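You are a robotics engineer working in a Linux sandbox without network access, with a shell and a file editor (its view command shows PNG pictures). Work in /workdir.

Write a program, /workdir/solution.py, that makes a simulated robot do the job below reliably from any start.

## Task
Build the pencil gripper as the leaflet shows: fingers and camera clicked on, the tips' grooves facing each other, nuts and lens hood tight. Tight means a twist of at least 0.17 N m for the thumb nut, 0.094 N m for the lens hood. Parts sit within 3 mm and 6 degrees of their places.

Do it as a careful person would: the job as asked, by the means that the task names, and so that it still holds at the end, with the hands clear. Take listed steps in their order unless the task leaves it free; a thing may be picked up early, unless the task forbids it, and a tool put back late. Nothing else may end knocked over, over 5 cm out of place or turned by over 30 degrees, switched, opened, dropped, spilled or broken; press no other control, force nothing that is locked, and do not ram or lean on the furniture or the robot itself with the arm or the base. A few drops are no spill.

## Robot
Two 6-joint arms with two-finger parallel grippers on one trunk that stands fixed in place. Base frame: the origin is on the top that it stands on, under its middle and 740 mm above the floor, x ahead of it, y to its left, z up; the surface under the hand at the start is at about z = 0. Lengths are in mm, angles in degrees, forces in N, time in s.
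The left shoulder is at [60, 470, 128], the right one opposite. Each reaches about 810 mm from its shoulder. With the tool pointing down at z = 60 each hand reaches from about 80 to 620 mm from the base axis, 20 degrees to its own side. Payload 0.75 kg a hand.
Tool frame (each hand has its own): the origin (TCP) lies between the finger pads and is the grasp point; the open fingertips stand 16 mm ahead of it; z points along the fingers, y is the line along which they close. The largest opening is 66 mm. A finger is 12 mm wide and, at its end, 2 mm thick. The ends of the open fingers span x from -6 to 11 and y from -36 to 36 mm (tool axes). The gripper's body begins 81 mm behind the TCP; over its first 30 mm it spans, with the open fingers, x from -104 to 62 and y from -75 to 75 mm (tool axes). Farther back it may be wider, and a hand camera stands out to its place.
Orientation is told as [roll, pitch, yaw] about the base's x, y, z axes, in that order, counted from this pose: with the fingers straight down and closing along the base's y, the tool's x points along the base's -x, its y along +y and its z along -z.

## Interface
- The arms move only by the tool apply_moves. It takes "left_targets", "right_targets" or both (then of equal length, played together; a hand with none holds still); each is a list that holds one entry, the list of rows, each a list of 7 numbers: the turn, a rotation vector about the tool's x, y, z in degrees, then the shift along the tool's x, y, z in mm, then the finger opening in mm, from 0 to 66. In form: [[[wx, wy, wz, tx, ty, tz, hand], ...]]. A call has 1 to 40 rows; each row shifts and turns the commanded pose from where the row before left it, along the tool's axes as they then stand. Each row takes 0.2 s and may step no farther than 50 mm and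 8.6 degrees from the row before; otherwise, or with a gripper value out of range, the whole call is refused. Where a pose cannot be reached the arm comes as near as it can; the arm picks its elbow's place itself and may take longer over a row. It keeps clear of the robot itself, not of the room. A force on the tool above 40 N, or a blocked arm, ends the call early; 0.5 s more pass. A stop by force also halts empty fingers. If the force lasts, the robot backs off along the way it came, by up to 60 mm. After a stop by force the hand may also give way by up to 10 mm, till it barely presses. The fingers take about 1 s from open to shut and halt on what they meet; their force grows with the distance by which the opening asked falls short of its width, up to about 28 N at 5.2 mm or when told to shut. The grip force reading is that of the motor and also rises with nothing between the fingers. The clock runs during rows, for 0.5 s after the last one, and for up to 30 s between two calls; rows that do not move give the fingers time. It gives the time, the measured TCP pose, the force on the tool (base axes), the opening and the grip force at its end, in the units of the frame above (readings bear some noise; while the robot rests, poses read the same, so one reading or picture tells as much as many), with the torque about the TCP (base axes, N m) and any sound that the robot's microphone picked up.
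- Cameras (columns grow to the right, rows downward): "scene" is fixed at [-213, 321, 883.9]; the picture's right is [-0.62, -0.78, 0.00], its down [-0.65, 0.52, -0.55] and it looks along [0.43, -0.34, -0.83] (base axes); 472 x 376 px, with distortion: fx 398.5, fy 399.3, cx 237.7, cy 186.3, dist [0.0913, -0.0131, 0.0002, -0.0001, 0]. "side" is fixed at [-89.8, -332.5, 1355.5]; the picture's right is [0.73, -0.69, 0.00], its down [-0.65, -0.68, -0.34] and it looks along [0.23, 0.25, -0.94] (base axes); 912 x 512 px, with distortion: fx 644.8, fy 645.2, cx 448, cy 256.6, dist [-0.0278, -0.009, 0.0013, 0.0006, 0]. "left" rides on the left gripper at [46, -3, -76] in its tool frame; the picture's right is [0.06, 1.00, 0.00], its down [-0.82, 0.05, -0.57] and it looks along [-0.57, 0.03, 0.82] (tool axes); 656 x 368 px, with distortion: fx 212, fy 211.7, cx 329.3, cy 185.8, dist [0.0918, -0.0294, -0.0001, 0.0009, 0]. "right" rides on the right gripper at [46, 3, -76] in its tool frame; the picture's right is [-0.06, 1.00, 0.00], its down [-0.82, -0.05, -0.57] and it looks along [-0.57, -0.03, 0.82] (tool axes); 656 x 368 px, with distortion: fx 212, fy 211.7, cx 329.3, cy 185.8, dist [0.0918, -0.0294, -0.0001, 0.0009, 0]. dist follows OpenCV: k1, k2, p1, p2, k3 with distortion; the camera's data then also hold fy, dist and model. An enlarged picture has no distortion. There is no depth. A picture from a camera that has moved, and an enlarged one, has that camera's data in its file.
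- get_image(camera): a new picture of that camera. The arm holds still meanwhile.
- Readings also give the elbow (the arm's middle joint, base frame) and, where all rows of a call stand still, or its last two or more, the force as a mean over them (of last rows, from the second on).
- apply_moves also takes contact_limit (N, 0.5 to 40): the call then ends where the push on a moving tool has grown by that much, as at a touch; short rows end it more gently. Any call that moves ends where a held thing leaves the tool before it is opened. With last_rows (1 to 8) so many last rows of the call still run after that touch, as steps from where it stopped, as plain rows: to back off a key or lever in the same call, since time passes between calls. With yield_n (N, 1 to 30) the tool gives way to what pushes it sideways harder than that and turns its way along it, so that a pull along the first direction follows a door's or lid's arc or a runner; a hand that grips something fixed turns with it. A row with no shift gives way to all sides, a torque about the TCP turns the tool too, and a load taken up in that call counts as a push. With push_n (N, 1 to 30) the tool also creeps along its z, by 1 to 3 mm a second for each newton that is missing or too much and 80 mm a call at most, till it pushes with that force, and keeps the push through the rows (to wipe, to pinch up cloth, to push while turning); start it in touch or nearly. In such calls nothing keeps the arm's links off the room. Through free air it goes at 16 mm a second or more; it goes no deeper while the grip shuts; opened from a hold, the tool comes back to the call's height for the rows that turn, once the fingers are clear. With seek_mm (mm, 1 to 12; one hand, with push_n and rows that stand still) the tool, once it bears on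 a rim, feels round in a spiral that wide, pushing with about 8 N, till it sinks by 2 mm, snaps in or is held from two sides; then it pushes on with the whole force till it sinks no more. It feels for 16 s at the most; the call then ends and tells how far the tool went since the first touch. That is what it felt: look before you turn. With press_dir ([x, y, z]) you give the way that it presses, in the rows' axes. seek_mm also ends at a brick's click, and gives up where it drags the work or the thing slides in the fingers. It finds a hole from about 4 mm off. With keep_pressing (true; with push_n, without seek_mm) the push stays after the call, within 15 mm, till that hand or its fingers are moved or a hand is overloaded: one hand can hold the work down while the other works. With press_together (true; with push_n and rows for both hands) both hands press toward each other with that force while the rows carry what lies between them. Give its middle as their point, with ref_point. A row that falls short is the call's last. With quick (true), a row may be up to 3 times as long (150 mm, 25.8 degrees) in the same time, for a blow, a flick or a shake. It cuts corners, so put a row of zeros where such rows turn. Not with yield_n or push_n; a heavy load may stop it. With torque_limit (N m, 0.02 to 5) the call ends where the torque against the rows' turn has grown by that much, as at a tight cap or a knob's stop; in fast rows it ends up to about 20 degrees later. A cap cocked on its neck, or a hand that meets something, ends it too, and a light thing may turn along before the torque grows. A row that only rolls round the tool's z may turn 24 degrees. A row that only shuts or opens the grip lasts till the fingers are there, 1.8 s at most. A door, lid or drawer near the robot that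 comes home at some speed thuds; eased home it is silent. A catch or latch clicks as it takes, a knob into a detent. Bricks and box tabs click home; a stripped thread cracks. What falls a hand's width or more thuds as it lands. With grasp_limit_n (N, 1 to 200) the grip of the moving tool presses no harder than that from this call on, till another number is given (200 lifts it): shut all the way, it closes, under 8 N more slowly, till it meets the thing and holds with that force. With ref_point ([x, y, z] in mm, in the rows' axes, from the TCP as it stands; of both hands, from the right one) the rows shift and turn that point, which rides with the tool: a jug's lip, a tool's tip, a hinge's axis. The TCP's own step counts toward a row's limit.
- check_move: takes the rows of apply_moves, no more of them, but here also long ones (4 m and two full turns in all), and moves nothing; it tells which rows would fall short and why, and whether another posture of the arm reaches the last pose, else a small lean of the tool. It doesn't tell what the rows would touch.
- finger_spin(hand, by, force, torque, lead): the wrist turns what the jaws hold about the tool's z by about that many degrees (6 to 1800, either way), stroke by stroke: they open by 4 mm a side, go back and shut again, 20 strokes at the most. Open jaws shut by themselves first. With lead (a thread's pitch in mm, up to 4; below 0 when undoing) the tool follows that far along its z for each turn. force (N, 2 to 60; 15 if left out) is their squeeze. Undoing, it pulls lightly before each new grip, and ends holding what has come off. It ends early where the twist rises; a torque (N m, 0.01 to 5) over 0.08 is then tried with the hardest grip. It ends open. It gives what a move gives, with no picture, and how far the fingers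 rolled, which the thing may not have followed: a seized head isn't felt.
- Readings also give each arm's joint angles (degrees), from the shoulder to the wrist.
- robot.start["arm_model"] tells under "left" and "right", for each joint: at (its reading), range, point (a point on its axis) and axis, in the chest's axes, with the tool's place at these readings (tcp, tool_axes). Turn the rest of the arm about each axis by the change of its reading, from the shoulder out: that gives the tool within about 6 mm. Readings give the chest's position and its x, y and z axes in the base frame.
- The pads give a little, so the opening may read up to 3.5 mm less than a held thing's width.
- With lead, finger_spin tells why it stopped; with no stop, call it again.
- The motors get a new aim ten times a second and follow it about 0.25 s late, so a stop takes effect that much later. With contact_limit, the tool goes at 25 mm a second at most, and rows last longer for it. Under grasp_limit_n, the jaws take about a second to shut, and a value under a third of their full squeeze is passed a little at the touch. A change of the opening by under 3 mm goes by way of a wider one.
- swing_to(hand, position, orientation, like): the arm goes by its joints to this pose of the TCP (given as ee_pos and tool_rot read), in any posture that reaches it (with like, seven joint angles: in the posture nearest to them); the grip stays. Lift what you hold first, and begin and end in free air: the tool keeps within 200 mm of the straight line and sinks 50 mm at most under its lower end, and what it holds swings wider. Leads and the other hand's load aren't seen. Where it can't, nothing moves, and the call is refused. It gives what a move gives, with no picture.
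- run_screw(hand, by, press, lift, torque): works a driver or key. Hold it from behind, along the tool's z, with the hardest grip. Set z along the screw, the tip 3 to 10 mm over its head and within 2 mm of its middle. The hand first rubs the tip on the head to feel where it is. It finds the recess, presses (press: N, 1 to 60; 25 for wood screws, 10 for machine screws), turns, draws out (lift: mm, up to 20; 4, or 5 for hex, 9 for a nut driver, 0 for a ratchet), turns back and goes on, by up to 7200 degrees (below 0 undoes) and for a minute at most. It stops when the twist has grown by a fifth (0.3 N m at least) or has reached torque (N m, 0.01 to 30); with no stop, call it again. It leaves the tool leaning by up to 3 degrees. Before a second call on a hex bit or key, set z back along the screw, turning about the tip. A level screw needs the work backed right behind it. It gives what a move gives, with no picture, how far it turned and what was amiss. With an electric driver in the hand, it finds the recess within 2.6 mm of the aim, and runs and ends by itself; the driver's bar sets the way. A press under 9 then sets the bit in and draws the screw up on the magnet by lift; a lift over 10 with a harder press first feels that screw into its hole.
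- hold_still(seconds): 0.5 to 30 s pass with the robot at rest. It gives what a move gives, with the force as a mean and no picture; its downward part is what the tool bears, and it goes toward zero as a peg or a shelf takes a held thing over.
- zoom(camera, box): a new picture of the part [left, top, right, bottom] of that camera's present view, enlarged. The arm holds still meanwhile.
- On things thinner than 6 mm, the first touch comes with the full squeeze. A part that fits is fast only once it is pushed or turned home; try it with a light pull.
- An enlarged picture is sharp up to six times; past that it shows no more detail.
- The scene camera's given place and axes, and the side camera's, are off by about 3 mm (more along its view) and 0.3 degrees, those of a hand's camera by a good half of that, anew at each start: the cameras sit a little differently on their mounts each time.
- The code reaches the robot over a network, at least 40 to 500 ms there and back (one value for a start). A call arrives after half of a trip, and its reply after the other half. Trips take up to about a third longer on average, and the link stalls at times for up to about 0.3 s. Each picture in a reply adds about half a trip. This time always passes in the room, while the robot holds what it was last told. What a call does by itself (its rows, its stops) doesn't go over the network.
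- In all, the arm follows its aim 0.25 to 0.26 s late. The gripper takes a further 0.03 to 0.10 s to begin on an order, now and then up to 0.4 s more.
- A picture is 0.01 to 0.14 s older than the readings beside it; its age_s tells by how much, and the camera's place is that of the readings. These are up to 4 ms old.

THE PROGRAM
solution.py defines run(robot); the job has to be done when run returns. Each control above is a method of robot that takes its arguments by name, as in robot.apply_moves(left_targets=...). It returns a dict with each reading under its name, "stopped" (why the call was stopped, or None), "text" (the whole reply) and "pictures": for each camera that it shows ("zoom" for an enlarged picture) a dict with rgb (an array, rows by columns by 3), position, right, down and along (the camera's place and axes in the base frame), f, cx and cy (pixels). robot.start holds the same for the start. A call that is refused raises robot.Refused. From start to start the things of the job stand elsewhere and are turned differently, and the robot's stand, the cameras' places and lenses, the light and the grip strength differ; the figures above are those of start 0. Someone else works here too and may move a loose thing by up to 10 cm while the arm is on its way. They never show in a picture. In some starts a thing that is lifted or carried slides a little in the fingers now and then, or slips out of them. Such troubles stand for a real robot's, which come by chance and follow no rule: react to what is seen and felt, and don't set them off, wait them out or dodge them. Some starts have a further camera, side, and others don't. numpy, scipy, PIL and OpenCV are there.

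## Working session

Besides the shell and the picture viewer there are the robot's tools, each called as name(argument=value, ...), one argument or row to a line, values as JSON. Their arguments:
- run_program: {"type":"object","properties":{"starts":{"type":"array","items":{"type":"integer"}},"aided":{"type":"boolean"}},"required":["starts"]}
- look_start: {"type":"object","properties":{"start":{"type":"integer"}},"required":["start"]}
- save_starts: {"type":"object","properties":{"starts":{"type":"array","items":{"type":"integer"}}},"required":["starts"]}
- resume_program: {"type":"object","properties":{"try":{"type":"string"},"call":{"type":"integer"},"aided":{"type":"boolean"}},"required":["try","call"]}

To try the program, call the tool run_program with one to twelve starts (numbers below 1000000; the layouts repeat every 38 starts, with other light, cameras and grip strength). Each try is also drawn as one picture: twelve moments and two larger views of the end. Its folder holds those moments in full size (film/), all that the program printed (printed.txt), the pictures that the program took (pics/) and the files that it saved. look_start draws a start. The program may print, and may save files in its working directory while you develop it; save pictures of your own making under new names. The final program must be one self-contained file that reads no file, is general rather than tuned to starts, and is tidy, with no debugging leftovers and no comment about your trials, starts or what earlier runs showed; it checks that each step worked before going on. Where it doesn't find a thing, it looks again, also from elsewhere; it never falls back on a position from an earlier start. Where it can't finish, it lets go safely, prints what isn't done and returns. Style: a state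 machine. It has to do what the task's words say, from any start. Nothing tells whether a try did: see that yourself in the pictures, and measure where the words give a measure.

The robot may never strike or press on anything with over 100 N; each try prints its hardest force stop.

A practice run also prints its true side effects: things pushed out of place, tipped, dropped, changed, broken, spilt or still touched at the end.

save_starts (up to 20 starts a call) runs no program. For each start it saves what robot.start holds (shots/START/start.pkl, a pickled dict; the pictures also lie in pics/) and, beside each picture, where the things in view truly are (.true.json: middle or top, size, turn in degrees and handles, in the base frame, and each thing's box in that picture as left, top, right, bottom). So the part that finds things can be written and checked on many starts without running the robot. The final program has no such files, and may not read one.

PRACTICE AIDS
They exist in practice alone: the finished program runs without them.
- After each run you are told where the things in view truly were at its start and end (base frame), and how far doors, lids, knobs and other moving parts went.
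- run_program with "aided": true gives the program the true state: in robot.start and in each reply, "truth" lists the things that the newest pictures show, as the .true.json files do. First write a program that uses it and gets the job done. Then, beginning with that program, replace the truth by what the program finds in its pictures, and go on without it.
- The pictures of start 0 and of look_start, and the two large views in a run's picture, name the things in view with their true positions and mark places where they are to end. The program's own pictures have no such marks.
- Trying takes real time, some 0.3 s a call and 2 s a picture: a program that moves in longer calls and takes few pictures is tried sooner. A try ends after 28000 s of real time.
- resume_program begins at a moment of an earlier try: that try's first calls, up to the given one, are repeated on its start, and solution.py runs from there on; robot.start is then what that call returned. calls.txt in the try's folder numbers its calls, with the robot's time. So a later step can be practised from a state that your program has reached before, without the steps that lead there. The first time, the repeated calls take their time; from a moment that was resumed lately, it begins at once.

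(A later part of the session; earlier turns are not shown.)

```bash
cd /workdir/dev; cat p_arm.py p_parts.py
```

```text
from p_frames import *

# ---------------------------------------------------------------- arms

ELBOW, FOREARM, HAND = np.array([59.55, 0, 300]), 300.0, 199.85
UPPER, CRANK = norm(ELBOW), np.arctan2(ELBOW[0], ELBOW[2])
JOINT_RANGE = np.array([[-170, -100, 12, -170, 14, -171], [170, 68, 172, 170, 123, 171]])
JOINT_LAG = np.array([[-0.15, -2.2, -0.7, -0.3, -0.35, -0.25], [0.15, -0.2, 0.15, 0.3, 0.3, 0.25]])
LAG_RANGE = np.array([0.15, 0.9, 0.6, 0.25, 0.3, 0.25])
JOINT_SCATTER = np.array([0.08, 0.17, 0.25, 0.15, 0.15, 0.15])
WIDEST = 66.0


def linkage(sign, joints):
    """The tool's pose from the shoulder, and the twist of each joint."""
    q = np.asarray(joints) * DEG
    waist = rot((0, 0, sign * q[0]))
    elbow, forearm = waist @ rot((0, q[1], 0)) @ ELBOW, waist @ rot((0, q[1] + q[2], 0))
    wrist, rolled = elbow + FOREARM * forearm[:, 2], forearm @ rot((0, 0, sign * q[3]))
    tool = rolled @ rot((0, q[4], 0)) @ rot((0, 0, sign * q[5]))
    axes = np.array([(0, 0, sign), waist[:, 1], waist[:, 1], sign * forearm[:, 2], rolled[:, 1], sign * tool[:, 2]])
    points = np.array([np.zeros(3), np.zeros(3), elbow, wrist, wrist, wrist])
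    return pose(wrist + HAND * tool[:, 2], tool), np.c_[np.cross(points, axes), axes].T


def solve_joints(sign, T):
    """The joints that bring the tool to T from the shoulder, or None beyond the arm's length."""
    wrist = T[:3, 3] - HAND * T[:3, 2]
    span, bearing = norm(wrist), np.arctan2(wrist[1], wrist[0])
    if not 20 < span < UPPER + FOREARM:
        return None
    lift = np.arctan2(norm(wrist[:2]), wrist[2]) - np.arccos((UPPER ** 2 + span ** 2 - FOREARM ** 2) / (2 * UPPER * span))
    bend = np.arccos((span ** 2 - UPPER ** 2 - FOREARM ** 2) / (2 * UPPER * FOREARM))
    M = (rot((0, 0, bearing)) @ rot((0, lift + bend, 0))).T @ T[:3, :3]
    return np.array([sign * bearing, lift - CRANK, bend + CRANK, sign * np.arctan2(M[1, 2], M[0, 2]),
                     np.arccos(np.clip(M[2, 2], -1, 1)), sign * np.arctan2(M[2, 1], -M[2, 0])]) / DEG


class Links(Frame):
    """The tool from the shoulder. Its errors are the offsets of the joints' readings."""

    def __init__(self, estimate, parent, sign):
        self.sign, self.read, self.offsets = sign, np.zeros(6), np.zeros(6)
        super().__init__(estimate, parent, np.eye(4), np.diag(np.array([1.2, 1.0, 1.0, 2.0, 2.0, 4.0]) * DEG) ** 2)

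    def own_motion(self):
        return adjoint(self.parent.pose()) @ self.twists

    def correct(self, twist):
        self.offsets = self.offsets + twist / DEG
        self.local, self.twists = linkage(self.sign, self.read + self.offsets)


class Arm:
    """Moves one arm to true poses, making up for the errors of its readings and the friction of its joints."""

    def __init__(self, link, estimate, side):
        self.link, self.estimate, self.side = link, estimate, side
        self.sign = 1 if side == 'right' else -1
        self.shoulder = at(60, -470 * self.sign, 128.2)
        self.stand = Frame(estimate, None, self.shoulder, spread(2.5, 0.35))
        self.links = Links(estimate, self.stand, self.sign)
        self.tool = Frame(estimate, self.links, np.eye(4), spread(0.25, 0.07))
        self.lag, self.opening = JOINT_LAG.copy(), WIDEST
        self.update(link.robot.start)
        self.command = self.read_pose(self.joints + self.lag.mean(0))
        mount = inv(self.read_pose(self.joints)) @ Picture(link.robot.start['pictures'][side]).read
        self.mount, self.camera = mount, Frame(estimate, self.tool, mount, spread([1.3, 1.3, 2.5], 0.15))
        self.last_look, self.unsure = self.tool.pose(), True

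    def read_pose(self, joints):
        return self.shoulder @ linkage(self.sign, joints)[0]

    def update(self, reply):
        """Takes the readings; the pose read sharpens the rounded joint angles."""
        q = np.delete(reply[self.side + '_joint angles'], 2)
        turn = Rotation.from_euler('xyz', reply[self.side + '_tool_rot'], degrees=True).as_matrix()
        T, twists = linkage(self.sign, q)
        scale = 1 / np.r_[[0.1] * 3, [0.05 * DEG] * 3]
        J = scale[:, None] * (adjoint(inv(T)) @ twists) * DEG
        miss = scale * twist_between(self.shoulder @ T, pose(reply[self.side + '_ee_pos'], turn) @ DOWN)
        self.joints = self.links.read = q + np.linalg.solve(J.T @ J + np.eye(6) / 0.035 ** 2, J.T @ miss)
        self.links.correct(np.zeros(6))
        self.width = reply[self.side + '_gripper_width']
        self.force = np.array(reply.get(self.side + '_mean force', reply[self.side + '_contact_force']))
        self.twist = reply[self.side + '_wrist_torque'][2]

    def age(self):
        """What a look taught about the play of the arm holds only near the pose of that look."""
        moved = twist_between(self.last_look, self.tool.pose())
        kept = np.exp(-norm(moved[:3]) / 150 - norm(moved[3:]) / (60 * DEG))
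        slot, cov = self.tool.slot, self.estimate.cov
        self.tool.local = twisted(np.eye(4), kept * twist_between(np.eye(4), self.tool.local))
        cov[slot] *= kept
        cov[:, slot] *= kept
        self.tool.loosen((1 - kept ** 2) * spread(0.25, 0.07))
        self.links.loosen(np.eye(6) * (0.01 * DEG) ** 2)
        self.last_look = self.tool.pose()

    def pose(self):
        return self.tool.pose()

    def joints_for(self, T):
        q = solve_joints(self.sign, inv(self.stand.local) @ T @ inv(self.tool.local))
        if q is None:
            return None
        q = wrap(q - self.links.offsets)
        return q if (q > JOINT_RANGE[0]).all() and (q < JOINT_RANGE[1]).all() else None

    def pose_at(self, joints):
        return self.stand.local @ linkage(self.sign, joints + self.links.offsets)[0] @ self.tool.local

    def play(self, commands, opening=None, rest=1, **limits):
        """Commands these joint angles row by row."""
        self.opening = self.opening if opening is None else float(np.clip(opening, 0, WIDEST))
        rows = []
        for q in commands:
            goal = self.read_pose(q)
            whole = twist_between(self.command, goal)
            for left in range(int(max(norm(whole[:3]) / 48, norm(whole[3:]) / (8.3 * DEG))) + 1, 0, -1):
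                step = twist_between(self.command, goal) / left
                self.command = twisted(self.command, step)
                rows.append([*map(float, step[3:] / DEG), *map(float, step[:3]), self.opening])
        return self.send(rows, rest, **limits)

    def roll(self, to, pace, **limits):
        """Turns the last joint to this angle, by so many degrees a row; the others keep their command."""
        angle = float(to - self.joints[5]) * self.sign
        count = int(abs(angle) / pace) + 1
        self.command = self.command @ at(yaw=angle)
        return self.send([[0.0, 0.0, angle / count, 0.0, 0.0, 0.0, self.opening]] * count, 1, **limits)

    def send(self, rows, rest, **limits):
        rows = rows + [[0.0] * 6 + [self.opening]] * rest
        for first in range(0, len(rows), 40):
            reply = self.link.call('apply_moves', **{self.side + '_targets': [rows[first:first + 40]]}, **limits)
            if reply['stopped']:
                self.command, self.unsure = self.read_pose(self.joints), True
                return False
        return True

    def follow(self, path, opening=None, rest=1, free=True):
        """Leads the joints along the path, each commanded ahead by its lag in the way that it turns.
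        In free air it learns the lag of the joints that turn to the end."""
        before, lead, commands = self.joints, self.lag.mean(0), []
        closing = path[-1] - ([before] + path)[max(0, len(path) - 3)]
        for q in path:
            turning = abs(q - before) > 0.04
            lead = np.where(turning, np.where(q > before, self.lag[1], self.lag[0]), lead)
            before = np.where(turning, q, before)
            commands.append(q + lead)
        done = self.play(commands, opening, rest)
        if done and free and rest:
            self.learn_lag(path[-1], closing * (abs(closing) > 0.3))
        return done

    def learn_lag(self, goal, ways):
        self.lag[(ways > 0).astype(int), range(6)] += 0.35 * np.clip(goal - self.joints, -0.6, 0.6) * (ways != 0)
        self.lag = np.clip(self.lag, JOINT_LAG - LAG_RANGE, JOINT_LAG + LAG_RANGE)

    def paced(self, leg, pace):
        """Rows along a leg of joint angles, eased at both ends."""
        leg = np.array(leg)
        shifts = norm(np.diff([self.pose_at(q)[:3, 3] for q in leg], axis=0))
        along = np.r_[0, np.cumsum(np.maximum(shifts / pace, abs(np.diff(leg, axis=0)).max(1) / 6) + 1e-9)]
        t = np.linspace(0, 1, int(1.3 * along[-1]) + 2)[1:]
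        t = (t - 0.6 * np.sin(2 * np.pi * t) / (2 * np.pi)) * along[-1]
        return list(np.array([np.interp(t, along, column) for column in leg.T]).T)

    def glide(self, legs, pace, **how):
        return self.follow([q for leg in legs for q in self.paced(leg, pace)], **how)

    def move(self, goal, pace, **how):
        """A short, straight move."""
        here = self.pose()
        whole = twist_between(here, goal)
        leg = [self.joints_for(twisted(here, t * whole)) for t in np.linspace(0, 1, int(norm(whole[:3]) / 8) + 2)[1:]]
        if any(q is None for q in leg):
            raise Trouble('a pose is out of reach')
        return self.glide([[self.joints] + leg], pace, **how)

    def nudge(self, steps, free=True):
        """Turns some joints by these small steps while the others rest."""
        goal = self.joints + steps
        lead = np.where(steps == 0, self.lag.mean(0), np.where(steps > 0, self.lag[1], self.lag[0]))
        done = self.play([goal + lead], rest=2)
        if done and free:
            self.learn_lag(goal, steps)
        return done

    def dip(self, depth):
        """Lowers the tool by the shoulder alone, which keeps it best in line."""
        return self.nudge(np.eye(6)[1] * depth / -self.slopes(self.pose()[:3, 3])[2, 1], free=False)

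    def miss(self, goal, point):
        """How far the tool is from the goal at a point of the goal, in the base axes."""
        now = self.pose()
        held = carry(inv(goal), point)
        return np.r_[point - carry(now, held), Rotation.from_matrix(goal[:3, :3] @ now[:3, :3].T).as_rotvec() / DEG]

    def slopes(self, point):
        """How the point and the tool move for a degree of each joint."""
        J = adjoint(pose(-point)) @ self.links.own_motion()
        return np.r_[J[:3] * DEG, J[3:]]

    def offset(self, goal, point, tolerance, above):
        """How far, in tolerances, the tool is from where a dip of above mm would bring it to the goal,
        and how a degree of each joint changes that."""
        miss, J = self.miss(goal, point), self.slopes(carry(self.pose() @ inv(goal), point))
        after_dip = np.eye(6) - np.outer(J[:, 1] / J[2, 1] * (1, 1, 0, 1, 1, 1), np.eye(6)[2])
        return (after_dip @ miss + (0, 0, above, 0, 0, 0)) / tolerance, after_dip @ J / tolerance[:, None]

    def settle(self, goal, point, tolerance, above=0.0, tries=10):
        """Nudges as few joints as will do till the tool is within the tolerance (x, y, z, and degrees about them)."""
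        for attempt in range(tries):
            miss, J = self.offset(goal, point, np.array(tolerance), above)
            if max(norm(miss[:2]), abs(miss[2:]).max()) < 1 + 0.6 * attempt / tries:
                return attempt
            options = []
            for choice in range(1, 64):
                used = (choice >> np.arange(6)) % 2
                A = J * used
                steps = np.linalg.solve(A.T @ A + 0.05 * np.eye(6), A.T @ miss) * used
                left = miss - A @ steps
                options.append((norm(left[:2]) ** 2 + 0.6 * (left[2:] ** 4).sum() + 0.15 * ((A * JOINT_SCATTER) ** 2).sum(), steps))
            if not self.nudge(min(options, key=lambda option: option[0])[1]):
                raise Trouble('a move was stopped')
        return tries

    def grip(self, opening, **limits):
        """Opens or shuts the fingers while the joints rest."""
        self.play([self.joints + self.lag.mean(0)], rest=0)
        return self.play([], opening, rest=3, **limits)

    def resync(self):
        """After a stop or a spin the commanded pose is unknown; a swing in free air sets it anew."""
        T = self.read_pose(self.joints + self.lag.mean(0))
        angles = Rotation.from_matrix((T @ DOWN)[:3, :3]).as_euler('xyz', degrees=True)
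        try:
            self.link.call('swing_to', hand=self.side, position=T[:3, 3].tolist(), orientation=angles.tolist(),
                           like=np.insert(self.joints, 2, 0).tolist())
            self.command, self.unsure = T, False
        except self.link.robot.Refused:
            pass


class Trouble(Exception):
    """A step that went wrong."""


class Link:
    """Passes calls to the robot and its readings to the arms."""

    def __init__(self, robot):
        self.robot, self.arms, self.clicks = robot, [], 0

    def call(self, name, **arguments):
        reply = getattr(self.robot, name)(**arguments)
        for arm in self.arms:
            if arm.side + '_joint angles' in reply:
                arm.update(reply)
        self.reply = reply
        return reply
from p_arm import *

# ---------------------------------------------------------------- the kit
# The axes of the base: x along its studs, y toward the camera post, z up. A part's origin is under its middle.

PLATE = rect(110, 56, corner=8)


def block(w, d, low, high, tint, x=0.0, y=0.0, **more):
    return solid(prism(rect(w, d, x, y), low, high), tint, **more)


def tube(outer, inner, low, high, tint, **more):
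    return solid(prism(disc(outer), low, high), tint, [prism(disc(inner), low, high)], **more)


def plate(low, high, tint, openings, bore=6.7, rounding=0.45, **more):
    holes = [disc(bore, x, 0, 16) for x in (-46, 46)] + openings
    return solid(prism(PLATE, low, high), tint, [prism(hole, low, high) for hole in holes], rounding=rounding, **more)


def base_shape():
    return (block(150, 116, 0, 7.5, 'black', y=8, rounding=0.5, weight=0.25)
            + solid(prism(disc(40, sides=12), 7.5, 22), 'metal', weight=0)
            + solid(prism(PLATE, 21.7, 28), 'metal', rounding=0.45)
            + block(25.9, 33, 21.7, 27.8, 'metal', y=44.5, rounding=0.45)
            + solid(tenon(10.05, 10.05, 0, 48.1, 27.8, 43.9, 1.5, 2.35), 'metal')
            + solid(prism(rect(36.7, 36.7), 28, 32.8), 'black', [prism(rect(31.3, 31.3), 28, 32.8)], rounding=0.3)
            + block(9.05, 42.8, 28, 35.7, 'white', x=28, pockets=[prism(rect(3.2, 37, 28), 29, 35.7)])
            + sum(solid(pin(5.75, x, 28, 93.1, 0.85, 1.6), 'metal') for x in (-46.05, 46.05))
            + sum(solid(prism(disc(9, x, y, 12), 7.5, 9), 'metal', foot=0) for x in (-64.1, 64.1) for y in (-40.05, 40.05)))


def board_shape():
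    return block(2.5, 36, 0, 26, 'green') + sum(
        block(1.5, 10, 9, 22, 'black', x=2 * k, y=-7 * k) + block(1.8, 9.9, 12.8, 16.9, 'metal', x=2.15 * k, y=8 * k)
        for k in (-1, 1))


def motor_shape():
    return (block(29.8, 29.8, 0, 6.2, 'metal', rounding=1.2, top=0) + block(29.8, 29.8, 6.2, 23.8, 'black', rounding=1.2)
            + block(29.8, 29.8, 23.8, 30.3, 'metal', rounding=1.2, foot=0) + solid(pin(5.8, 0, 30.3, 56, 1.4, 2.3), 'metal'))


def guide_shape():
    return (solid(prism(PLATE, 0, 5), 'blue', [prism(disc(8, sides=16), 0, 5)], rounding=0.45, top=0)
            + plate(5, 16, 'blue', [rect(76.3, 48.4)], foot=0)
            + sum(block(21, 18.75, 5, 14.9, 'blue', x=x, rounding=0.45) for x in (-27.7, 27.7)))


def pinion_shape():
    tooth = [(9.2, -1.1), (11.85, -1.1), (13.75, -0.48), (13.75, 0.48), (11.85, 1.1), (9.2, 1.1)]
    teeth = np.concatenate([tooth @ rot((0, 0, angle * DEG))[:2, :2].T for angle in range(15, 360, 30)])
    return solid(prism(teeth, 0, 10), 'brass', [prism(disc(7), 0, 10)])


def jaw_shape():
    tooth = [(-2.02, -2.22), (-0.54, -6.6), (0.54, -6.6), (2.02, -2.22)]
    teeth = [(x + 2 * np.pi * k, y) for k in range(-4, 5) for x, y in tooth]
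    return (solid(prism(np.array([(-32, 6.5), (-32, -2.22), *teeth, (32, -2.22), (32, 6.5)]), 0, 9.9), 'grey')
            + solid(tenon(12, 9, -16, 2.1, 9.9, 34, 1.45, 2.35), 'grey'))


def finger_shape():
    return (block(18.75, 15.7, 0, 16.7, 'white', y=10, rounding=0.65) + block(12, 19.1, 0, 16.7, 'white', y=-7.3, rounding=0.65)
            + solid(tenon(8, 12, 0, -8.95, 16.7, 52, 1.45, 2.25), 'white'))


def tip_shape():
    head = np.array([(-7.35, 15.7), (7.35, 15.7), (7.35, 19.15), (4.2, 23), (7.35, 26.9), (7.35, 30), (-2.1, 30), (-7.35, 23.9)])
    return (block(14.4, 18.1, 0, 15.7, 'red', rounding=0.6, top=0)
            + solid([np.insert(head, 1, y, axis=1) for y in (9.2, -9.2)], 'red', rounding=0.3))


def resting_poses(shape, period):
    """The poses in which the shape can lie on the table, but for turns about the vertical and for its symmetry."""
    corners, (a, b) = shape.corners(), shape.sides.transpose(1, 0, 2)
    fan = shape.planes[shape.owner, 0]
    areas = norm(np.cross(a - fan, b - fan))
    middle = areas @ (a + b + fan) / (3 * areas.sum())
    poses, known = [], []
    for down in ConvexHull(corners).equations[:, :3]:
        T = pose(turn=Rotation.align_vectors([(0, 0, -1)], [down])[0].as_matrix())
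        T[2, 3] = -carry(T, corners)[:, 2].min()
        feet = carry(T, corners)
        feet = cv2.convexHull(feet[feet[:, 2] < 0.2, :2].astype(np.float32))
        if cv2.pointPolygonTest(feet, tuple(carry(T, middle)[:2]), True) > -1 and all(down @ other < 0.97 for other in known):
            known += [rot((0, 0, angle * DEG)) @ down for angle in range(0, 360, period or 5)]
            poses.append(T)
    return poses


class Kind:
    """A sort of thing. It looks the same again after a turn of period degrees (0: it is round).
    A grip is the point between the finger ends, the turn of their closing line from y, and the width there.
    rest is what the part comes on; tight is the twist in N m that a threaded part needs."""

    def __init__(self, name, shape, period, grips=(), rest=None, tight=0.0):
        self.name, self.shape, self.period, self.grips = name, shape, period, grips
        self.rest, self.tight, self.threaded = rest, tight, tight > 0
        self.low, self.high = shape.corners().min(0), shape.corners().max(0)
        self.centre, self.radius = (self.low + self.high) / 2, norm(self.high - self.low) / 2
        self.tint = (rest if name == 'driver board' else self).shape.tints[0]
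        self.lays = [at(z=-rest.low[2] if rest else 0)] + (resting_poses(shape, period) if grips else [])

    def shape_at(self, lay):
        return self.shape + self.rest.shape if self.rest and lay is self.lays[0] else self.shape

    def turns(self):
        return [at(yaw=angle) for angle in range(0, 360, self.period or 15)]


HOLDER = Kind('board holder', block(40.1, 56, -5, 7.65, 'wood', rounding=0.45), 180)
STAND = Kind('cover stand', block(70.1, 40.3, -12, 0, 'wood'), 180)
BASE = Kind('base', base_shape(), 360)
BOARD = Kind('driver board', board_shape(), 180, [((0, 0, 12), 0, 36)], HOLDER)
MOTOR = Kind('motor', motor_shape(), 90, [((0, 0, 14), 0, 29.8)])
RING = Kind('light ring', plate(0, 8, 'mint', [rect(76, 48.1)], 6.4), 180, [((0, 0, 2.6), 0, 56)])
SHELL = Kind('motor shell', plate(0, 24, 'black', [rect(76.1, 48.1)], 6.9), 180, [((0, 0, 10), 0, 56)])
GUIDE = Kind('jaw guide', guide_shape(), 180, [((0, 0, 4), 0, 56)])
PINION = Kind('pinion', pinion_shape(), 30, [((0, 0, 3), 0, 26.8)])
JAW = Kind('toothed jaw', jaw_shape(), 360, [((-16, 2.1, 16), 0, 9), ((-16, 2.1, 16), 90, 12)])
COVER = Kind('slotted cover', plate(0, 6, 'metal', [rect(57.8, 10.6, 0, y) for y in (-19.1, 19.1)] + [disc(16.75)], 6.8, 0.3),
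             180, [((0, 0, 2.2), 0, 56)], STAND)
BEARING = Kind('ball bearing', tube(15.5, 7.15, 0, 9.5, 'metal', rounding=0.5) + tube(13.7, 9.65, 9.5, 9.55, 'red', foot=0),
               0, [((0, 0, 5), 0, 15.5)])
NUT = Kind('thumb nut', solid(prism(disc(13.7), 0, 12.15), 'brass') + tube(23.7, 6.6, 12.15, 24, 'brass'), 0,
           [((0, 0, 11), 0, 23.7)], tight=0.17)
FINGER = Kind('gripper finger', finger_shape(), 360, [((0, 10, 6), 90, 18.75), ((0, -8.95, 24), 90, 8), ((0, -8.95, 24), 0, 12)])
TIP = Kind('grooved tip', tip_shape(), 360, [((0, 0, 10), 0, 18.3)])
POST = Kind('camera post', block(18.75, 18.75, 0, 40, 'orange', rounding=1.05) + solid(tenon(8.95, 8.95, 0, 0, 40, 49, 1.45, 2.2), 'orange'),
            90, [((0, 0, 26), 0, 18.75)])
CAMERA = Kind('camera', solid(prism(rect(28.05, 28.05, corner=4.25), 0, 23.9), 'grey', rounding=0.25)
              + solid(pin(11.45, 0, 23.9, 30.7, 0.9, 1.2), 'black'), 90, [((0, 0, 11), 0, 28)])
HOOD = Kind('lens hood', tube(21.8, 12.45, 0, 13.9, 'black'), 0, [((0, 0, 3.5), 0, 21.8)], tight=0.094)


class Step:
    """A part's seat on the base and the height of its origin when it first meets what takes it, which is the part of
    step on, or the base. lead is the point of the part that has to be placed best, to within play mm."""

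    def __init__(self, kind, seat, entry, on=None, lead=(0, 0, 0), play=0.5):
        self.kind, self.seat, self.entry, self.on, self.lead, self.play = kind, seat, entry, on, np.array(lead, float), play


STEPS = [Step(BOARD, at(28, 0, 28), 35.7, play=0.3), Step(MOTOR, at(0, 0, 28), 32.8, play=0.4),
         Step(RING, at(0, 0, 28), 93.1, play=0.4), Step(SHELL, at(0, 0, 36), 93.1), Step(GUIDE, at(0, 0, 60), 93.1),
         Step(PINION, at(0, 0, 65), 84, 1),
         Step(JAW, at(0, 16.9, 65), 76, 4, play=0.35), Step(JAW, at(0, -16.9, 65, 180), 76, 4, play=0.35),
         Step(COVER, at(0, 0, 76), 99), Step(BEARING, at(0, 0, 75), 84, 1, play=0.35),
         Step(NUT, at(-46, 0, 82), 93.1), Step(NUT, at(46, 0, 82), 93.1),
         Step(FINGER, at(-16, 9, 87), 99, 6, (0, 10, 0)), Step(FINGER, at(16, -9, 87, 180), 99, 7, (0, 10, 0)),
         Step(TIP, at(-16, 0, 123), 139, 12), Step(TIP, at(16, 0, 123, 180), 139, 13),
         Step(POST, at(0, 48.1, 28), 43.9), Step(CAMERA, at(0, 48.1, 68.6), 77, 16), Step(HOOD, at(0, 48.1, 92.5), 99.3, 17)]


# ---------------------------------------------------------------- the gripper

def finger_rings(levels):
    return [ring(rect(front - back, outer - inner, (front + back) / 2, (inner + outer) / 2), z)
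            for z, back, front, inner, outer in levels]


FINGER_END = solid(finger_rings([(-30, -17.4, 17.55, 4.35, 22.35), (16, -1.37, 8.63, -0.1, 1.55)]), 'black', foot=0)
FINGER_ROOT = solid(finger_rings([(-70, -22, 27, 4, 32), (-52, -26, 31, 4, 34), (-44, -23, 28.5, 4, 34),
                                  (-38, -20, 24, 4, 32), (-30, -17, 15, 4, 24)]), 'black', weight=0)


def both_fingers(shape, width):
    one = shape.placed(at(y=width / 2))
    return one + one.placed(np.diag([1.0, -1, 1, 1]))
```

```bash
cd /workdir/dev; cat p_sight.py p_find.py
```

```text
from p_parts import *

# ---------------------------------------------------------------- looking

LENS, SIGHT, STRIP = np.array([46.6, 0, -75.9]), unit(np.array([-0.155, 0, 1])), (1320, 350)


class Thing(Frame):
    """A frame with the shape of its kind; while it stands as it came, its rest belongs to that."""

    def __init__(self, estimate, kind, parent, local, doubt, resting=False):
        super().__init__(estimate, parent, local, doubt)
        self.kind, self.resting, self.relief, self.held = kind, resting and kind.rest is not None, None, False
        self.score, self.missed = 0.0, False

    def shape(self):
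        return self.kind.shape + self.kind.rest.shape if self.resting else self.kind.shape

    def holds(self, point, margin):
        """Whether the point lies over or under the thing, or within the margin of that."""
        corners = carry(self.pose(), self.shape().corners())[:, :2].astype(np.float32)
        return cv2.pointPolygonTest(cv2.convexHull(corners), tuple(point[:2]), True) > -margin


# Each tint's brightness (as a logarithm), redness and blueness against the table's colour: mean and scatter.
TINTS = {'table': ((-0.2, 0.0, 0.0), (0.45, 0.08, 0.08)), 'white': ((0.25, 0.05, -0.08), (0.3, 0.1, 0.1)),
         'black': ((-1.8, 0.06, -0.08), (0.55, 0.17, 0.17)), 'grey': ((-0.6, 0.03, -0.01), (0.7, 0.1, 0.1)),
         'metal': ((-0.2, 0.04, -0.03), (0.9, 0.1, 0.1)), 'brass': ((-0.3, 0.4, -1.0), (0.8, 0.2, 0.22)),
         'wood': ((-0.3, 0.4, -0.62), (0.7, 0.17, 0.15)), 'red': ((-0.7, 1.55, -0.85), (0.7, 0.4, 0.25)),
         'orange': ((-0.4, 1.07, -1.1), (0.6, 0.2, 0.2)), 'blue': ((-0.65, -0.45, 1.0), (0.8, 0.15, 0.35)),
         'mint': ((-0.1, -0.9, -0.06), (0.6, 0.35, 0.15)), 'green': ((-1.2, -0.5, -0.55), (0.8, 0.4, 0.25))}


def likeness(colours, tint):
    mean, scatter = TINTS[tint]
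    return (1 / (1 + ((((colours - mean) / scatter) ** 2).sum(-1) / 5) ** 3)).astype(np.float32)


def trial_twists(picture, shape, T, doubt, step, period):
    """Twists that cover the doubt of the pose as far as shifts within the picture don't, step pixels apart;
    also the twist for a shift of a pixel and how far such shifts may go."""
    corners = shape.corners()[::max(1, len(shape.corners()) // 40)]
    slopes = np.stack([edge_slopes(picture, T, corners, np.tile(way, (len(corners), 1))) for way in np.eye(2)], 1)
    mean = slopes.mean(0)
    shifts = mean @ doubt @ mean.T
    per_pixel = doubt @ mean.T @ np.linalg.inv(shifts)
    values, axes = np.linalg.eigh(doubt - per_pixel @ mean @ doubt)
    rest = axes * np.sqrt(np.maximum(values, 0))
    _, sizes, ways = np.linalg.svd((slopes - mean).reshape(-1, 6) @ rest / np.sqrt(len(corners)), full_matrices=False)
    twists = np.zeros((1, 6))
    for size, way in zip(sizes[:2], ways):
        twist = rest @ way
        far = min(2.5, (period or 360) * DEG / 2 / max(abs(twist[5]), 1e-9))
        count = min(int(far * size / step + 0.5), 18)
        twists = (twists[:, None] + np.linspace(-far, far, 2 * count + 1)[:, None] * twist * (count > 0)).reshape(-1, 6)
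    return twists, per_pixel, 3 * np.sqrt(np.linalg.eigvalsh(shifts).max())


def locate(picture, shape, T, doubt, screen, period=360):
    """The best fit of a shape that is expected at T before the camera."""
    middle = pose((shape.corners().min(0) + shape.corners().max(0)) / 2)
    centred, A = shape.placed(inv(middle)), adjoint(inv(middle))
    size = norm(centred.corners()).max() * picture.f / norm((T @ middle)[:3, 3])
    shrink = int(np.clip(size / 35, 1, 4))
    twists, per_pixel, radius = trial_twists(picture, centred, T @ middle, A @ doubt @ A.T, 1.5 * shrink + 1, period)
    starts = [T]
    if radius > 6 or len(twists) > 1:
        found = []
        for twist in twists:
            trial = twisted(T @ middle, twist)
            for score, shift in slide(picture, centred, trial, min(radius + 4, 260), screen, shrink):
                moved = twisted(T @ middle, twist + per_pixel @ shift)
                wanted = picture.project(trial[:3, 3]) + shift
                moved = shifted_in_view(picture, moved, wanted - picture.project(moved[:3, 3]), np.zeros(3))
                found.append((score - 0.03 * (norm(shift) / (radius + 4)) ** 2, moved @ inv(middle)))
        starts = [start for _, start in sorted(found, key=lambda each: -each[0])[:3]] or starts
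    spacing = np.clip(size / 25, 2.5, 6)
    fits = [refine([(picture, np.eye(4), screen)], shape, start, T, doubt, 3 + 2 * shrink, spacing) for start in starts]
    return max(fits, key=lambda fit: fit.quality)


class Eye:
    """A camera: takes enlarged pictures of things and lets the estimate learn from them."""

    def __init__(self, cell, name, arm=None):
        self.cell, self.name, self.arm = cell, name, arm
        self.data = cell.link.robot.start['pictures'][name]
        self.plain, self.table = Picture(self.data), None
        self.frame = arm.camera if arm else Frame(cell.estimate, None, self.plain.read, spread([2.5, 2.5, 5], 0.3))

    def pixels(self, points):
        """Where points of the base frame lie in the plain picture, lens and all."""
        seen = carry(inv(self.frame.pose()), points)
        rays = np.clip(seen[:, :2] / np.maximum(seen[:, 2:], 5), -1.6, 1.6)
        k, r2 = self.data['dist'], (rays ** 2).sum(1, keepdims=True)
        return rays * (1 + k[0] * r2 + k[1] * r2 ** 2) * self.plain.f + self.plain.centre

    def take(self, box=None):
        """A picture of the box, or the plain one."""
        if box is None:
            data = self.cell.link.call('get_image', camera=self.name)['pictures'][self.name]
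        else:
            data = self.cell.link.call('zoom', camera=self.name, box=[float(side) for side in box])['pictures']['zoom']
        picture = Picture(data)
        read = self.arm.read_pose(self.arm.joints) @ self.arm.mount if self.arm else self.plain.read
        picture.turn = pose(turn=read[:3, :3].T @ picture.read[:3, :3])
        if self.arm:
            self.arm.age()
        return picture

    def aim(self, points, margin=0.0, most=5.0):
        """An enlarged picture that holds the points with a margin in mm."""
        pixels, size = self.pixels(points), self.plain.size
        pad = margin * self.plain.f / norm(points - self.frame.pose()[:3, 3]).min() + 3
        low, high = np.clip(pixels.min(0) - pad, 0, size), np.clip(pixels.max(0) + pad, 0, size)
        half = size / 2 * np.clip(((high - low) / size).max(), 1 / most, 1)
        if half[0] > 0.36 * size[0]:
            return self.take()
        middle = np.clip((low + high) / 2, half, size - half)
        return self.take([*(middle - half), *(middle + half)])

    def panorama(self):
        """One sharp picture of the whole strip that the hand's camera sees clear of the fingers."""
        (width, height), f = STRIP, 760.0
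        along = SIGHT @ self.arm.mount[:3, :3]
        turn = rot(unit(np.cross((0, 0, 1), along)) * np.arccos(along[2]))
        rays = np.dstack([*np.meshgrid(np.arange(width) - width / 2 + 0.5, np.arange(height) - height / 2 + 0.5),
                          np.full((height, width), f)]) @ turn.T
        total, weights = 0, 0
        for left in (20, 206, 392):
            tile = self.take([left, 0, left + 244, 137])
            pixels = tile.project(rays @ tile.turn[:3, :3])
            weight = np.exp(np.minimum(pixels, tile.size - pixels).min(-1, keepdims=True).clip(-300, 60) / 8)
            total, weights = total + weight * tile.sample(pixels, tile.rgb), weights + weight
        picture = Picture(dict(rgb=(total / weights).astype(np.uint8), f=f, cx=width / 2, cy=height / 2, position=np.zeros(3),
                               right=turn[:, 0], down=turn[:, 1], along=turn[:, 2]))
        picture.turn = pose(turn=turn)
        return picture

    def screen(self, picture, but=()):
        """All that may hide a thing in the picture, in the camera's axes."""
        seen_from, shapes = inv(self.frame.pose() @ picture.turn), []
        for arm in self.cell.arms:
            if arm not in but and (arm is self.arm or self.arm is None):
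                shapes.append(both_fingers(FINGER_END + FINGER_ROOT, arm.width).placed(seen_from @ arm.pose()))
        for thing in self.cell.things:
            centre = carry(seen_from @ thing.pose(), thing.kind.centre)
            if thing not in but and centre[2] > 10 and picture.inside(picture.project(centre), -1.5 * thing.kind.radius * picture.f / centre[2]):
                shapes.append(thing.shape().unmarked().placed(seen_from @ thing.pose()))
        return sum(shapes) if shapes else None

    def floor(self, picture, frame, centre, radius):
        """The least doubt of one sight, as the shapes are only known so well; most of it lies along the view."""
        ray = (inv(frame.pose()) @ self.frame.pose())[:3, 3] - centre
        doubt = spread(0.06 + 0.3 * norm(ray) / picture.f, 15 / radius)
        doubt[:3, :3] += np.outer(ray, ray) * (0.3 / radius) ** 2
        return adjoint(pose(centre)) @ doubt @ adjoint(pose(centre)).T

    def fit(self, picture, thing):
        T = inv(self.frame.pose() @ picture.turn) @ thing.pose()
        doubt = self.cell.estimate.doubt(self.frame, thing) + self.floor(picture, thing, thing.kind.centre, thing.kind.radius)
        return locate(picture, thing.shape(), T, doubt, self.screen(picture, [thing]), thing.kind.period)

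    def accept(self, picture, frame, fit, centre, radius):
        floor = self.floor(picture, frame, centre, radius)
        self.cell.estimate.learn(self.frame, frame, picture.turn @ fit.T, fit.info, fit.pull, floor)

    def see(self, picture, thing, least=0.45):
        """Fits the thing to the picture and, if it shows there, learns from that."""
        fit = self.fit(picture, thing)
        shown = fit.quality >= least and fit.count >= 20
        if shown:
            self.accept(picture, thing, fit, thing.kind.centre, thing.kind.radius)
        return shown

    def colours(self, picture, rgb):
        """Brightness, redness and blueness of colours of the picture, against the table in it."""
        def against(values, table):
            shares = (values + 4.0) / (table + 4.0)
            (r, g, b), mean = np.moveaxis(shares, -1, 0), shares.mean(-1)
            return np.stack([np.log(mean), (r - g) / mean, (b - (r + g) / 2) / mean], -1)

        if picture.table is None:
            some = picture.rgb[::8, ::8].reshape(-1, 3)
            self.table = np.median(some, 0) if self.table is None else self.table
            bare = some[likeness(against(some, self.table), 'table') > 0.3]
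            picture.table = np.median(bare, 0) if len(bare) > 0.1 * len(some) else self.table
        return against(rgb, picture.table)

    def rate(self, picture, shape, fit, screen):
        """How well a fit bears out a thing on the table: by its edges, by its tints, and by bare table round it."""
        seen = shape.placed(fit.T)
        corners = picture.project(seen.corners())
        step = max(2.0, np.ptp(corners, axis=0).max() / 30)
        low, high = corners.min(0) - 3 * step, corners.max(0) + 3 * step
        grid = np.dstack(np.meshgrid(*(np.arange(a, b, step) for a, b in zip(low, high))))
        pixels = grid.reshape(-1, 2)
        depth, face = seen.cast(picture.rays(pixels))
        shown = picture.inside(pixels) & (screen.cast(picture.rays(pixels))[0] >= depth)
        body = (face >= 0).reshape(grid.shape[:2]).astype(np.uint8)
        around = (cv2.dilate(body, np.ones((7, 7))) > cv2.dilate(body, np.ones((3, 3)))).ravel() & shown
        colours = self.colours(picture, picture.sample(grid, picture.rgb).reshape(-1, 3))
        tints = sum(likeness(colours[shown & (face >= 0) & (seen.tints[face] == tint)], tint).sum() for tint in set(seen.tints))
        bare = likeness(colours[around], 'table').sum() / (around.sum() + 1)
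        self.parts = fit.quality, tints / (body.ravel()[shown].sum() + 1), bare, body.ravel()[shown].sum() / body.sum()
        return fit.quality * min(1, 1.3 * self.parts[1]) * min(1, 0.3 + bare) * min(1, 2 * self.parts[3])

    def in_view(self, picture, thing):
        """The share of the thing that lies within the picture and before all else."""
        points = carry(inv(self.frame.pose() @ picture.turn) @ thing.pose(), thing.kind.shape.corners())
        pixels = picture.project(points)
        shown = picture.inside(pixels)
        return (shown & (self.screen(picture, [thing]).cast(picture.rays(pixels))[0] > points[:, 2])).mean() if shown.any() else 0.0

    def recognise(self, picture, thing):
        """Like see, for a thing on the table, with its tints taken into account. Tells its score."""
        fit = self.fit(picture, thing)
        score = self.rate(picture, thing.shape(), fit, self.screen(picture, [thing]))
        thing.missed = score < 0.38
        if not thing.missed:
            self.accept(picture, thing, fit, thing.kind.centre, thing.kind.radius)
        return score

    def look(self, thing, margin=4.0, least=0.45):
        return self.see(self.aim(carry(thing.pose(), thing.shape().corners()), margin), thing, least)

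    def see_fingers(self, picture):
        """The fingers' outline tells how the camera sits on the hand."""
        arm = self.arm
        T = inv(self.frame.pose() @ picture.turn) @ arm.pose()
        fit = locate(picture, both_fingers(FINGER_END, arm.width), T, self.cell.estimate.doubt(self.frame, arm.tool) + spread(0.1, 0.05),
                     both_fingers(FINGER_ROOT, arm.width).placed(T))
        if fit.quality > 0.4:
            self.accept(picture, arm.tool, fit, np.zeros(3), 100)
        return fit.quality > 0.4


class Cell:
    """The robot and all that it knows of its table."""

    def __init__(self, robot):
        self.link, self.estimate, self.things = Link(robot), Estimate(), []
        self.arms = self.link.arms = [Arm(self.link, self.estimate, side) for side in ('left', 'right')]
        for arm in self.arms:
            arm.eye = Eye(self, arm.side, arm)
        self.fixed = [Eye(self, name) for name in ('side', 'scene') if name in robot.start['pictures']]

    def add(self, kind, T, doubt, resting=False):
        self.things.append(Thing(self.estimate, kind, None, T, doubt, resting))
        return self.things[-1]

    def ground_at(self, point):
        return 0

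    def take_up(self, part, arm, hold):
        """The fingers have shut on the part: they centre it and square it, and leave the rest of its pose as it was."""
        if part.resting:
            self.add(part.kind.rest, part.pose(), on_table(part.pose(), 1.5, 2))
        pads = pose((3, 0, 12))
        off = twist_between(pads, inv(arm.pose()) @ part.pose() @ hold @ pads) * (1, 0, 1, 0, 1, 0)
        part.resting, part.held = False, True
        part.put(arm.tool, twisted(pads, off) @ inv(hold @ pads), spread(0.1, 0.3))
        part.loosen(in_hand(part, 0.4, 1.0))

    def put_down(self, part, parent, local, doubt):
        part.held = False
        part.put(parent, local, doubt)


def on_table(T, shift, turn):
    """The doubt of a thing on the table; how one that has tipped over rests is less sure."""
    A, tipped = adjoint(pose(turn=T[:3, :3].T)), lean_of(T) > 1
    return A @ spread([shift, shift, 0.05 + tipped], [0.05 + 3 * tipped, 0.05 + 3 * tipped, turn]) @ A.T


def in_hand(part, shift, turn):
    """The doubt of a part that may have slid and turned between the finger pads."""
    A = adjoint(inv(part.local) @ pose((3, 0, 12)))
    return A @ spread(np.array([1, 0.2, 1]) * shift, np.array([0.25, 1, 0.25]) * turn) @ A.T
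from p_sight import *

# ---------------------------------------------------------------- finding things

def likely_places(picture, kind, colours, free, scale):
    """Pixels round which edges of all directions and the kind's tint lie thick; scale is in pixels to the mm."""
    gx, gy = (cv2.Scharr(cv2.resize(picture.tone, colours.shape[1::-1], interpolation=cv2.INTER_AREA), -1, *way) / 32
              for way in ((1, 0), (0, 1)))
    tensor = np.dstack([(gx * gx).sum(2), (gx * gy).sum(2), (gy * gy).sum(2)])
    weight = free * cv2.dilate(likeness(colours, kind.tint), np.ones((3, 3))) / (tensor[..., 0] + tensor[..., 2] + 0.1)
    size = 0.45 * kind.radius * scale / COARSE
    xx, xy, yy = cv2.GaussianBlur(tensor * weight[..., None], (0, 0), size, borderType=cv2.BORDER_CONSTANT).transpose(2, 0, 1)
    corner = ((xx + yy) / 2 - np.hypot((xx - yy) / 2, xy)) * size
    vs, us = np.nonzero((corner >= cv2.dilate(corner, np.ones((2 * int(size) + 1,) * 2))) & (corner > 0.12))
    return (np.c_[us, vs][np.argsort(-corner[vs, us])[:6]] + 0.5) * COARSE - 0.5


def on_plane(picture, camera, pixel, height):
    ray = camera[:3, :3] @ np.r_[picture.rays(pixel), 1]
    return camera[:3, 3] + ray * (height - camera[2, 3]) / ray[2]


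class Sighting:
    """A fit of a kind that lies on the table in one of its ways."""

    def __init__(self, kind, T, fit, score, lying):
        self.kind, self.T, self.fit, self.score, self.lying = kind, T, fit, score, lying


def best_sighting(eye, picture, screen, kind, pixel, lays):
    """Tries the kind near the pixel, lying in each of these ways and turned every way."""
    camera, trials = eye.frame.pose() @ picture.turn, []
    for lay in lays:
        shape, centre = kind.shape_at(lay), carry(lay, kind.centre)
        spot = on_plane(picture, camera, pixel, centre[2])
        size = kind.radius * picture.f / norm(spot - camera[:3, 3])
        shrink = int(np.clip(size / 22, 2, 5))
        period = 360 if lean_of(lay) > 1 else kind.period
        for yaw in np.linspace(0, period, int(period * DEG * size / (2.6 * shrink)) + 1, endpoint=False):
            T = at(*spot[:2], 0, yaw) @ at(*-centre[:2]) @ lay
            for score, shift in slide(picture, shape, inv(camera) @ T, 0.6 * size + 8, screen, shrink, 1):
                trials.append((score, pose(on_plane(picture, camera, pixel + shift, centre[2]) - spot) @ T, lay, shape, shrink))
    best = None
    for rank, (score, T, lay, shape, shrink) in enumerate(sorted(trials, key=lambda trial: -trial[0])[:5]):
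        if score < 0.33:
            break
        H = adjoint(inv(T)) @ eye.frame.motion()
        doubt = H @ eye.cell.estimate.cov @ H.T + on_table(T, 6, 8)
        fit = refine([(picture, np.eye(4), screen)], shape, inv(camera) @ T, inv(camera) @ T, doubt, 3 + 2 * shrink, 4)
        score = eye.rate(picture, shape, fit, screen)
        if best is None or score > best.score:
            best = Sighting(kind, T, fit, score, lay)
    return best


def scan(eye, picture, wanted, tipped=False):
    """Sees again the known things in the picture, forgets those that are gone, and adds things of the wanted kinds."""
    cell = eye.cell
    for thing in sorted(cell.things, key=lambda thing: -thing.kind.radius):
        if thing.parent is None and eye.in_view(picture, thing) > 0.6:
            thing.score = max(thing.score, eye.recognise(picture, thing))
            if thing.missed and thing.kind is not BASE and eye.in_view(picture, thing) > 0.95:
                cell.things.remove(thing)
    colours = eye.colours(picture, cv2.resize(picture.rgb, tuple(picture.size // COARSE), interpolation=cv2.INTER_AREA))
    scale = picture.f / (eye.frame.pose()[2, 3])
    for kinds in ([kind for kind in wanted if kind.radius > 50], [kind for kind in wanted if kind.radius <= 50]):
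        screen = eye.screen(picture)
        free = 1 - cv2.dilate(covered(picture, screen), np.ones((3, 3)))
        sightings = [best_sighting(eye, picture, screen, kind, pixel, kind.lays if tipped else kind.lays[:1])
                     for kind in kinds for pixel in likely_places(picture, kind, colours, free, scale)]
        sightings = [each for each in sightings if each is not None and each.score > FOUND]
        for each in sorted(sightings, key=lambda each: (FOUND - each.score) * np.sqrt(each.fit.count)):
            T = eye.frame.pose() @ picture.turn @ each.fit.T
            centre = carry(T, each.kind.centre)
            if not any(thing.holds(centre, 4) for thing in cell.things) and cell.ground_at(centre) == 0:
                thing = cell.add(each.kind, each.T, on_table(each.T, 50, 30), each.lying is each.kind.lays[0])
                thing.score = each.score
                eye.accept(picture, thing, each.fit, each.kind.centre, each.kind.radius)


def covered(picture, shape):
    """The coarse pixels that the shape, given in the camera's axes, covers."""
    width, height = picture.size // COARSE
    pixels = (np.dstack(np.meshgrid(np.arange(width), np.arange(height))).reshape(-1, 2) + 0.5) * COARSE - 0.5
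    return (shape.cast(picture.rays(pixels))[1] >= 0).reshape(height, width).astype(np.float32)


COARSE, FOUND = 3, 0.45
```

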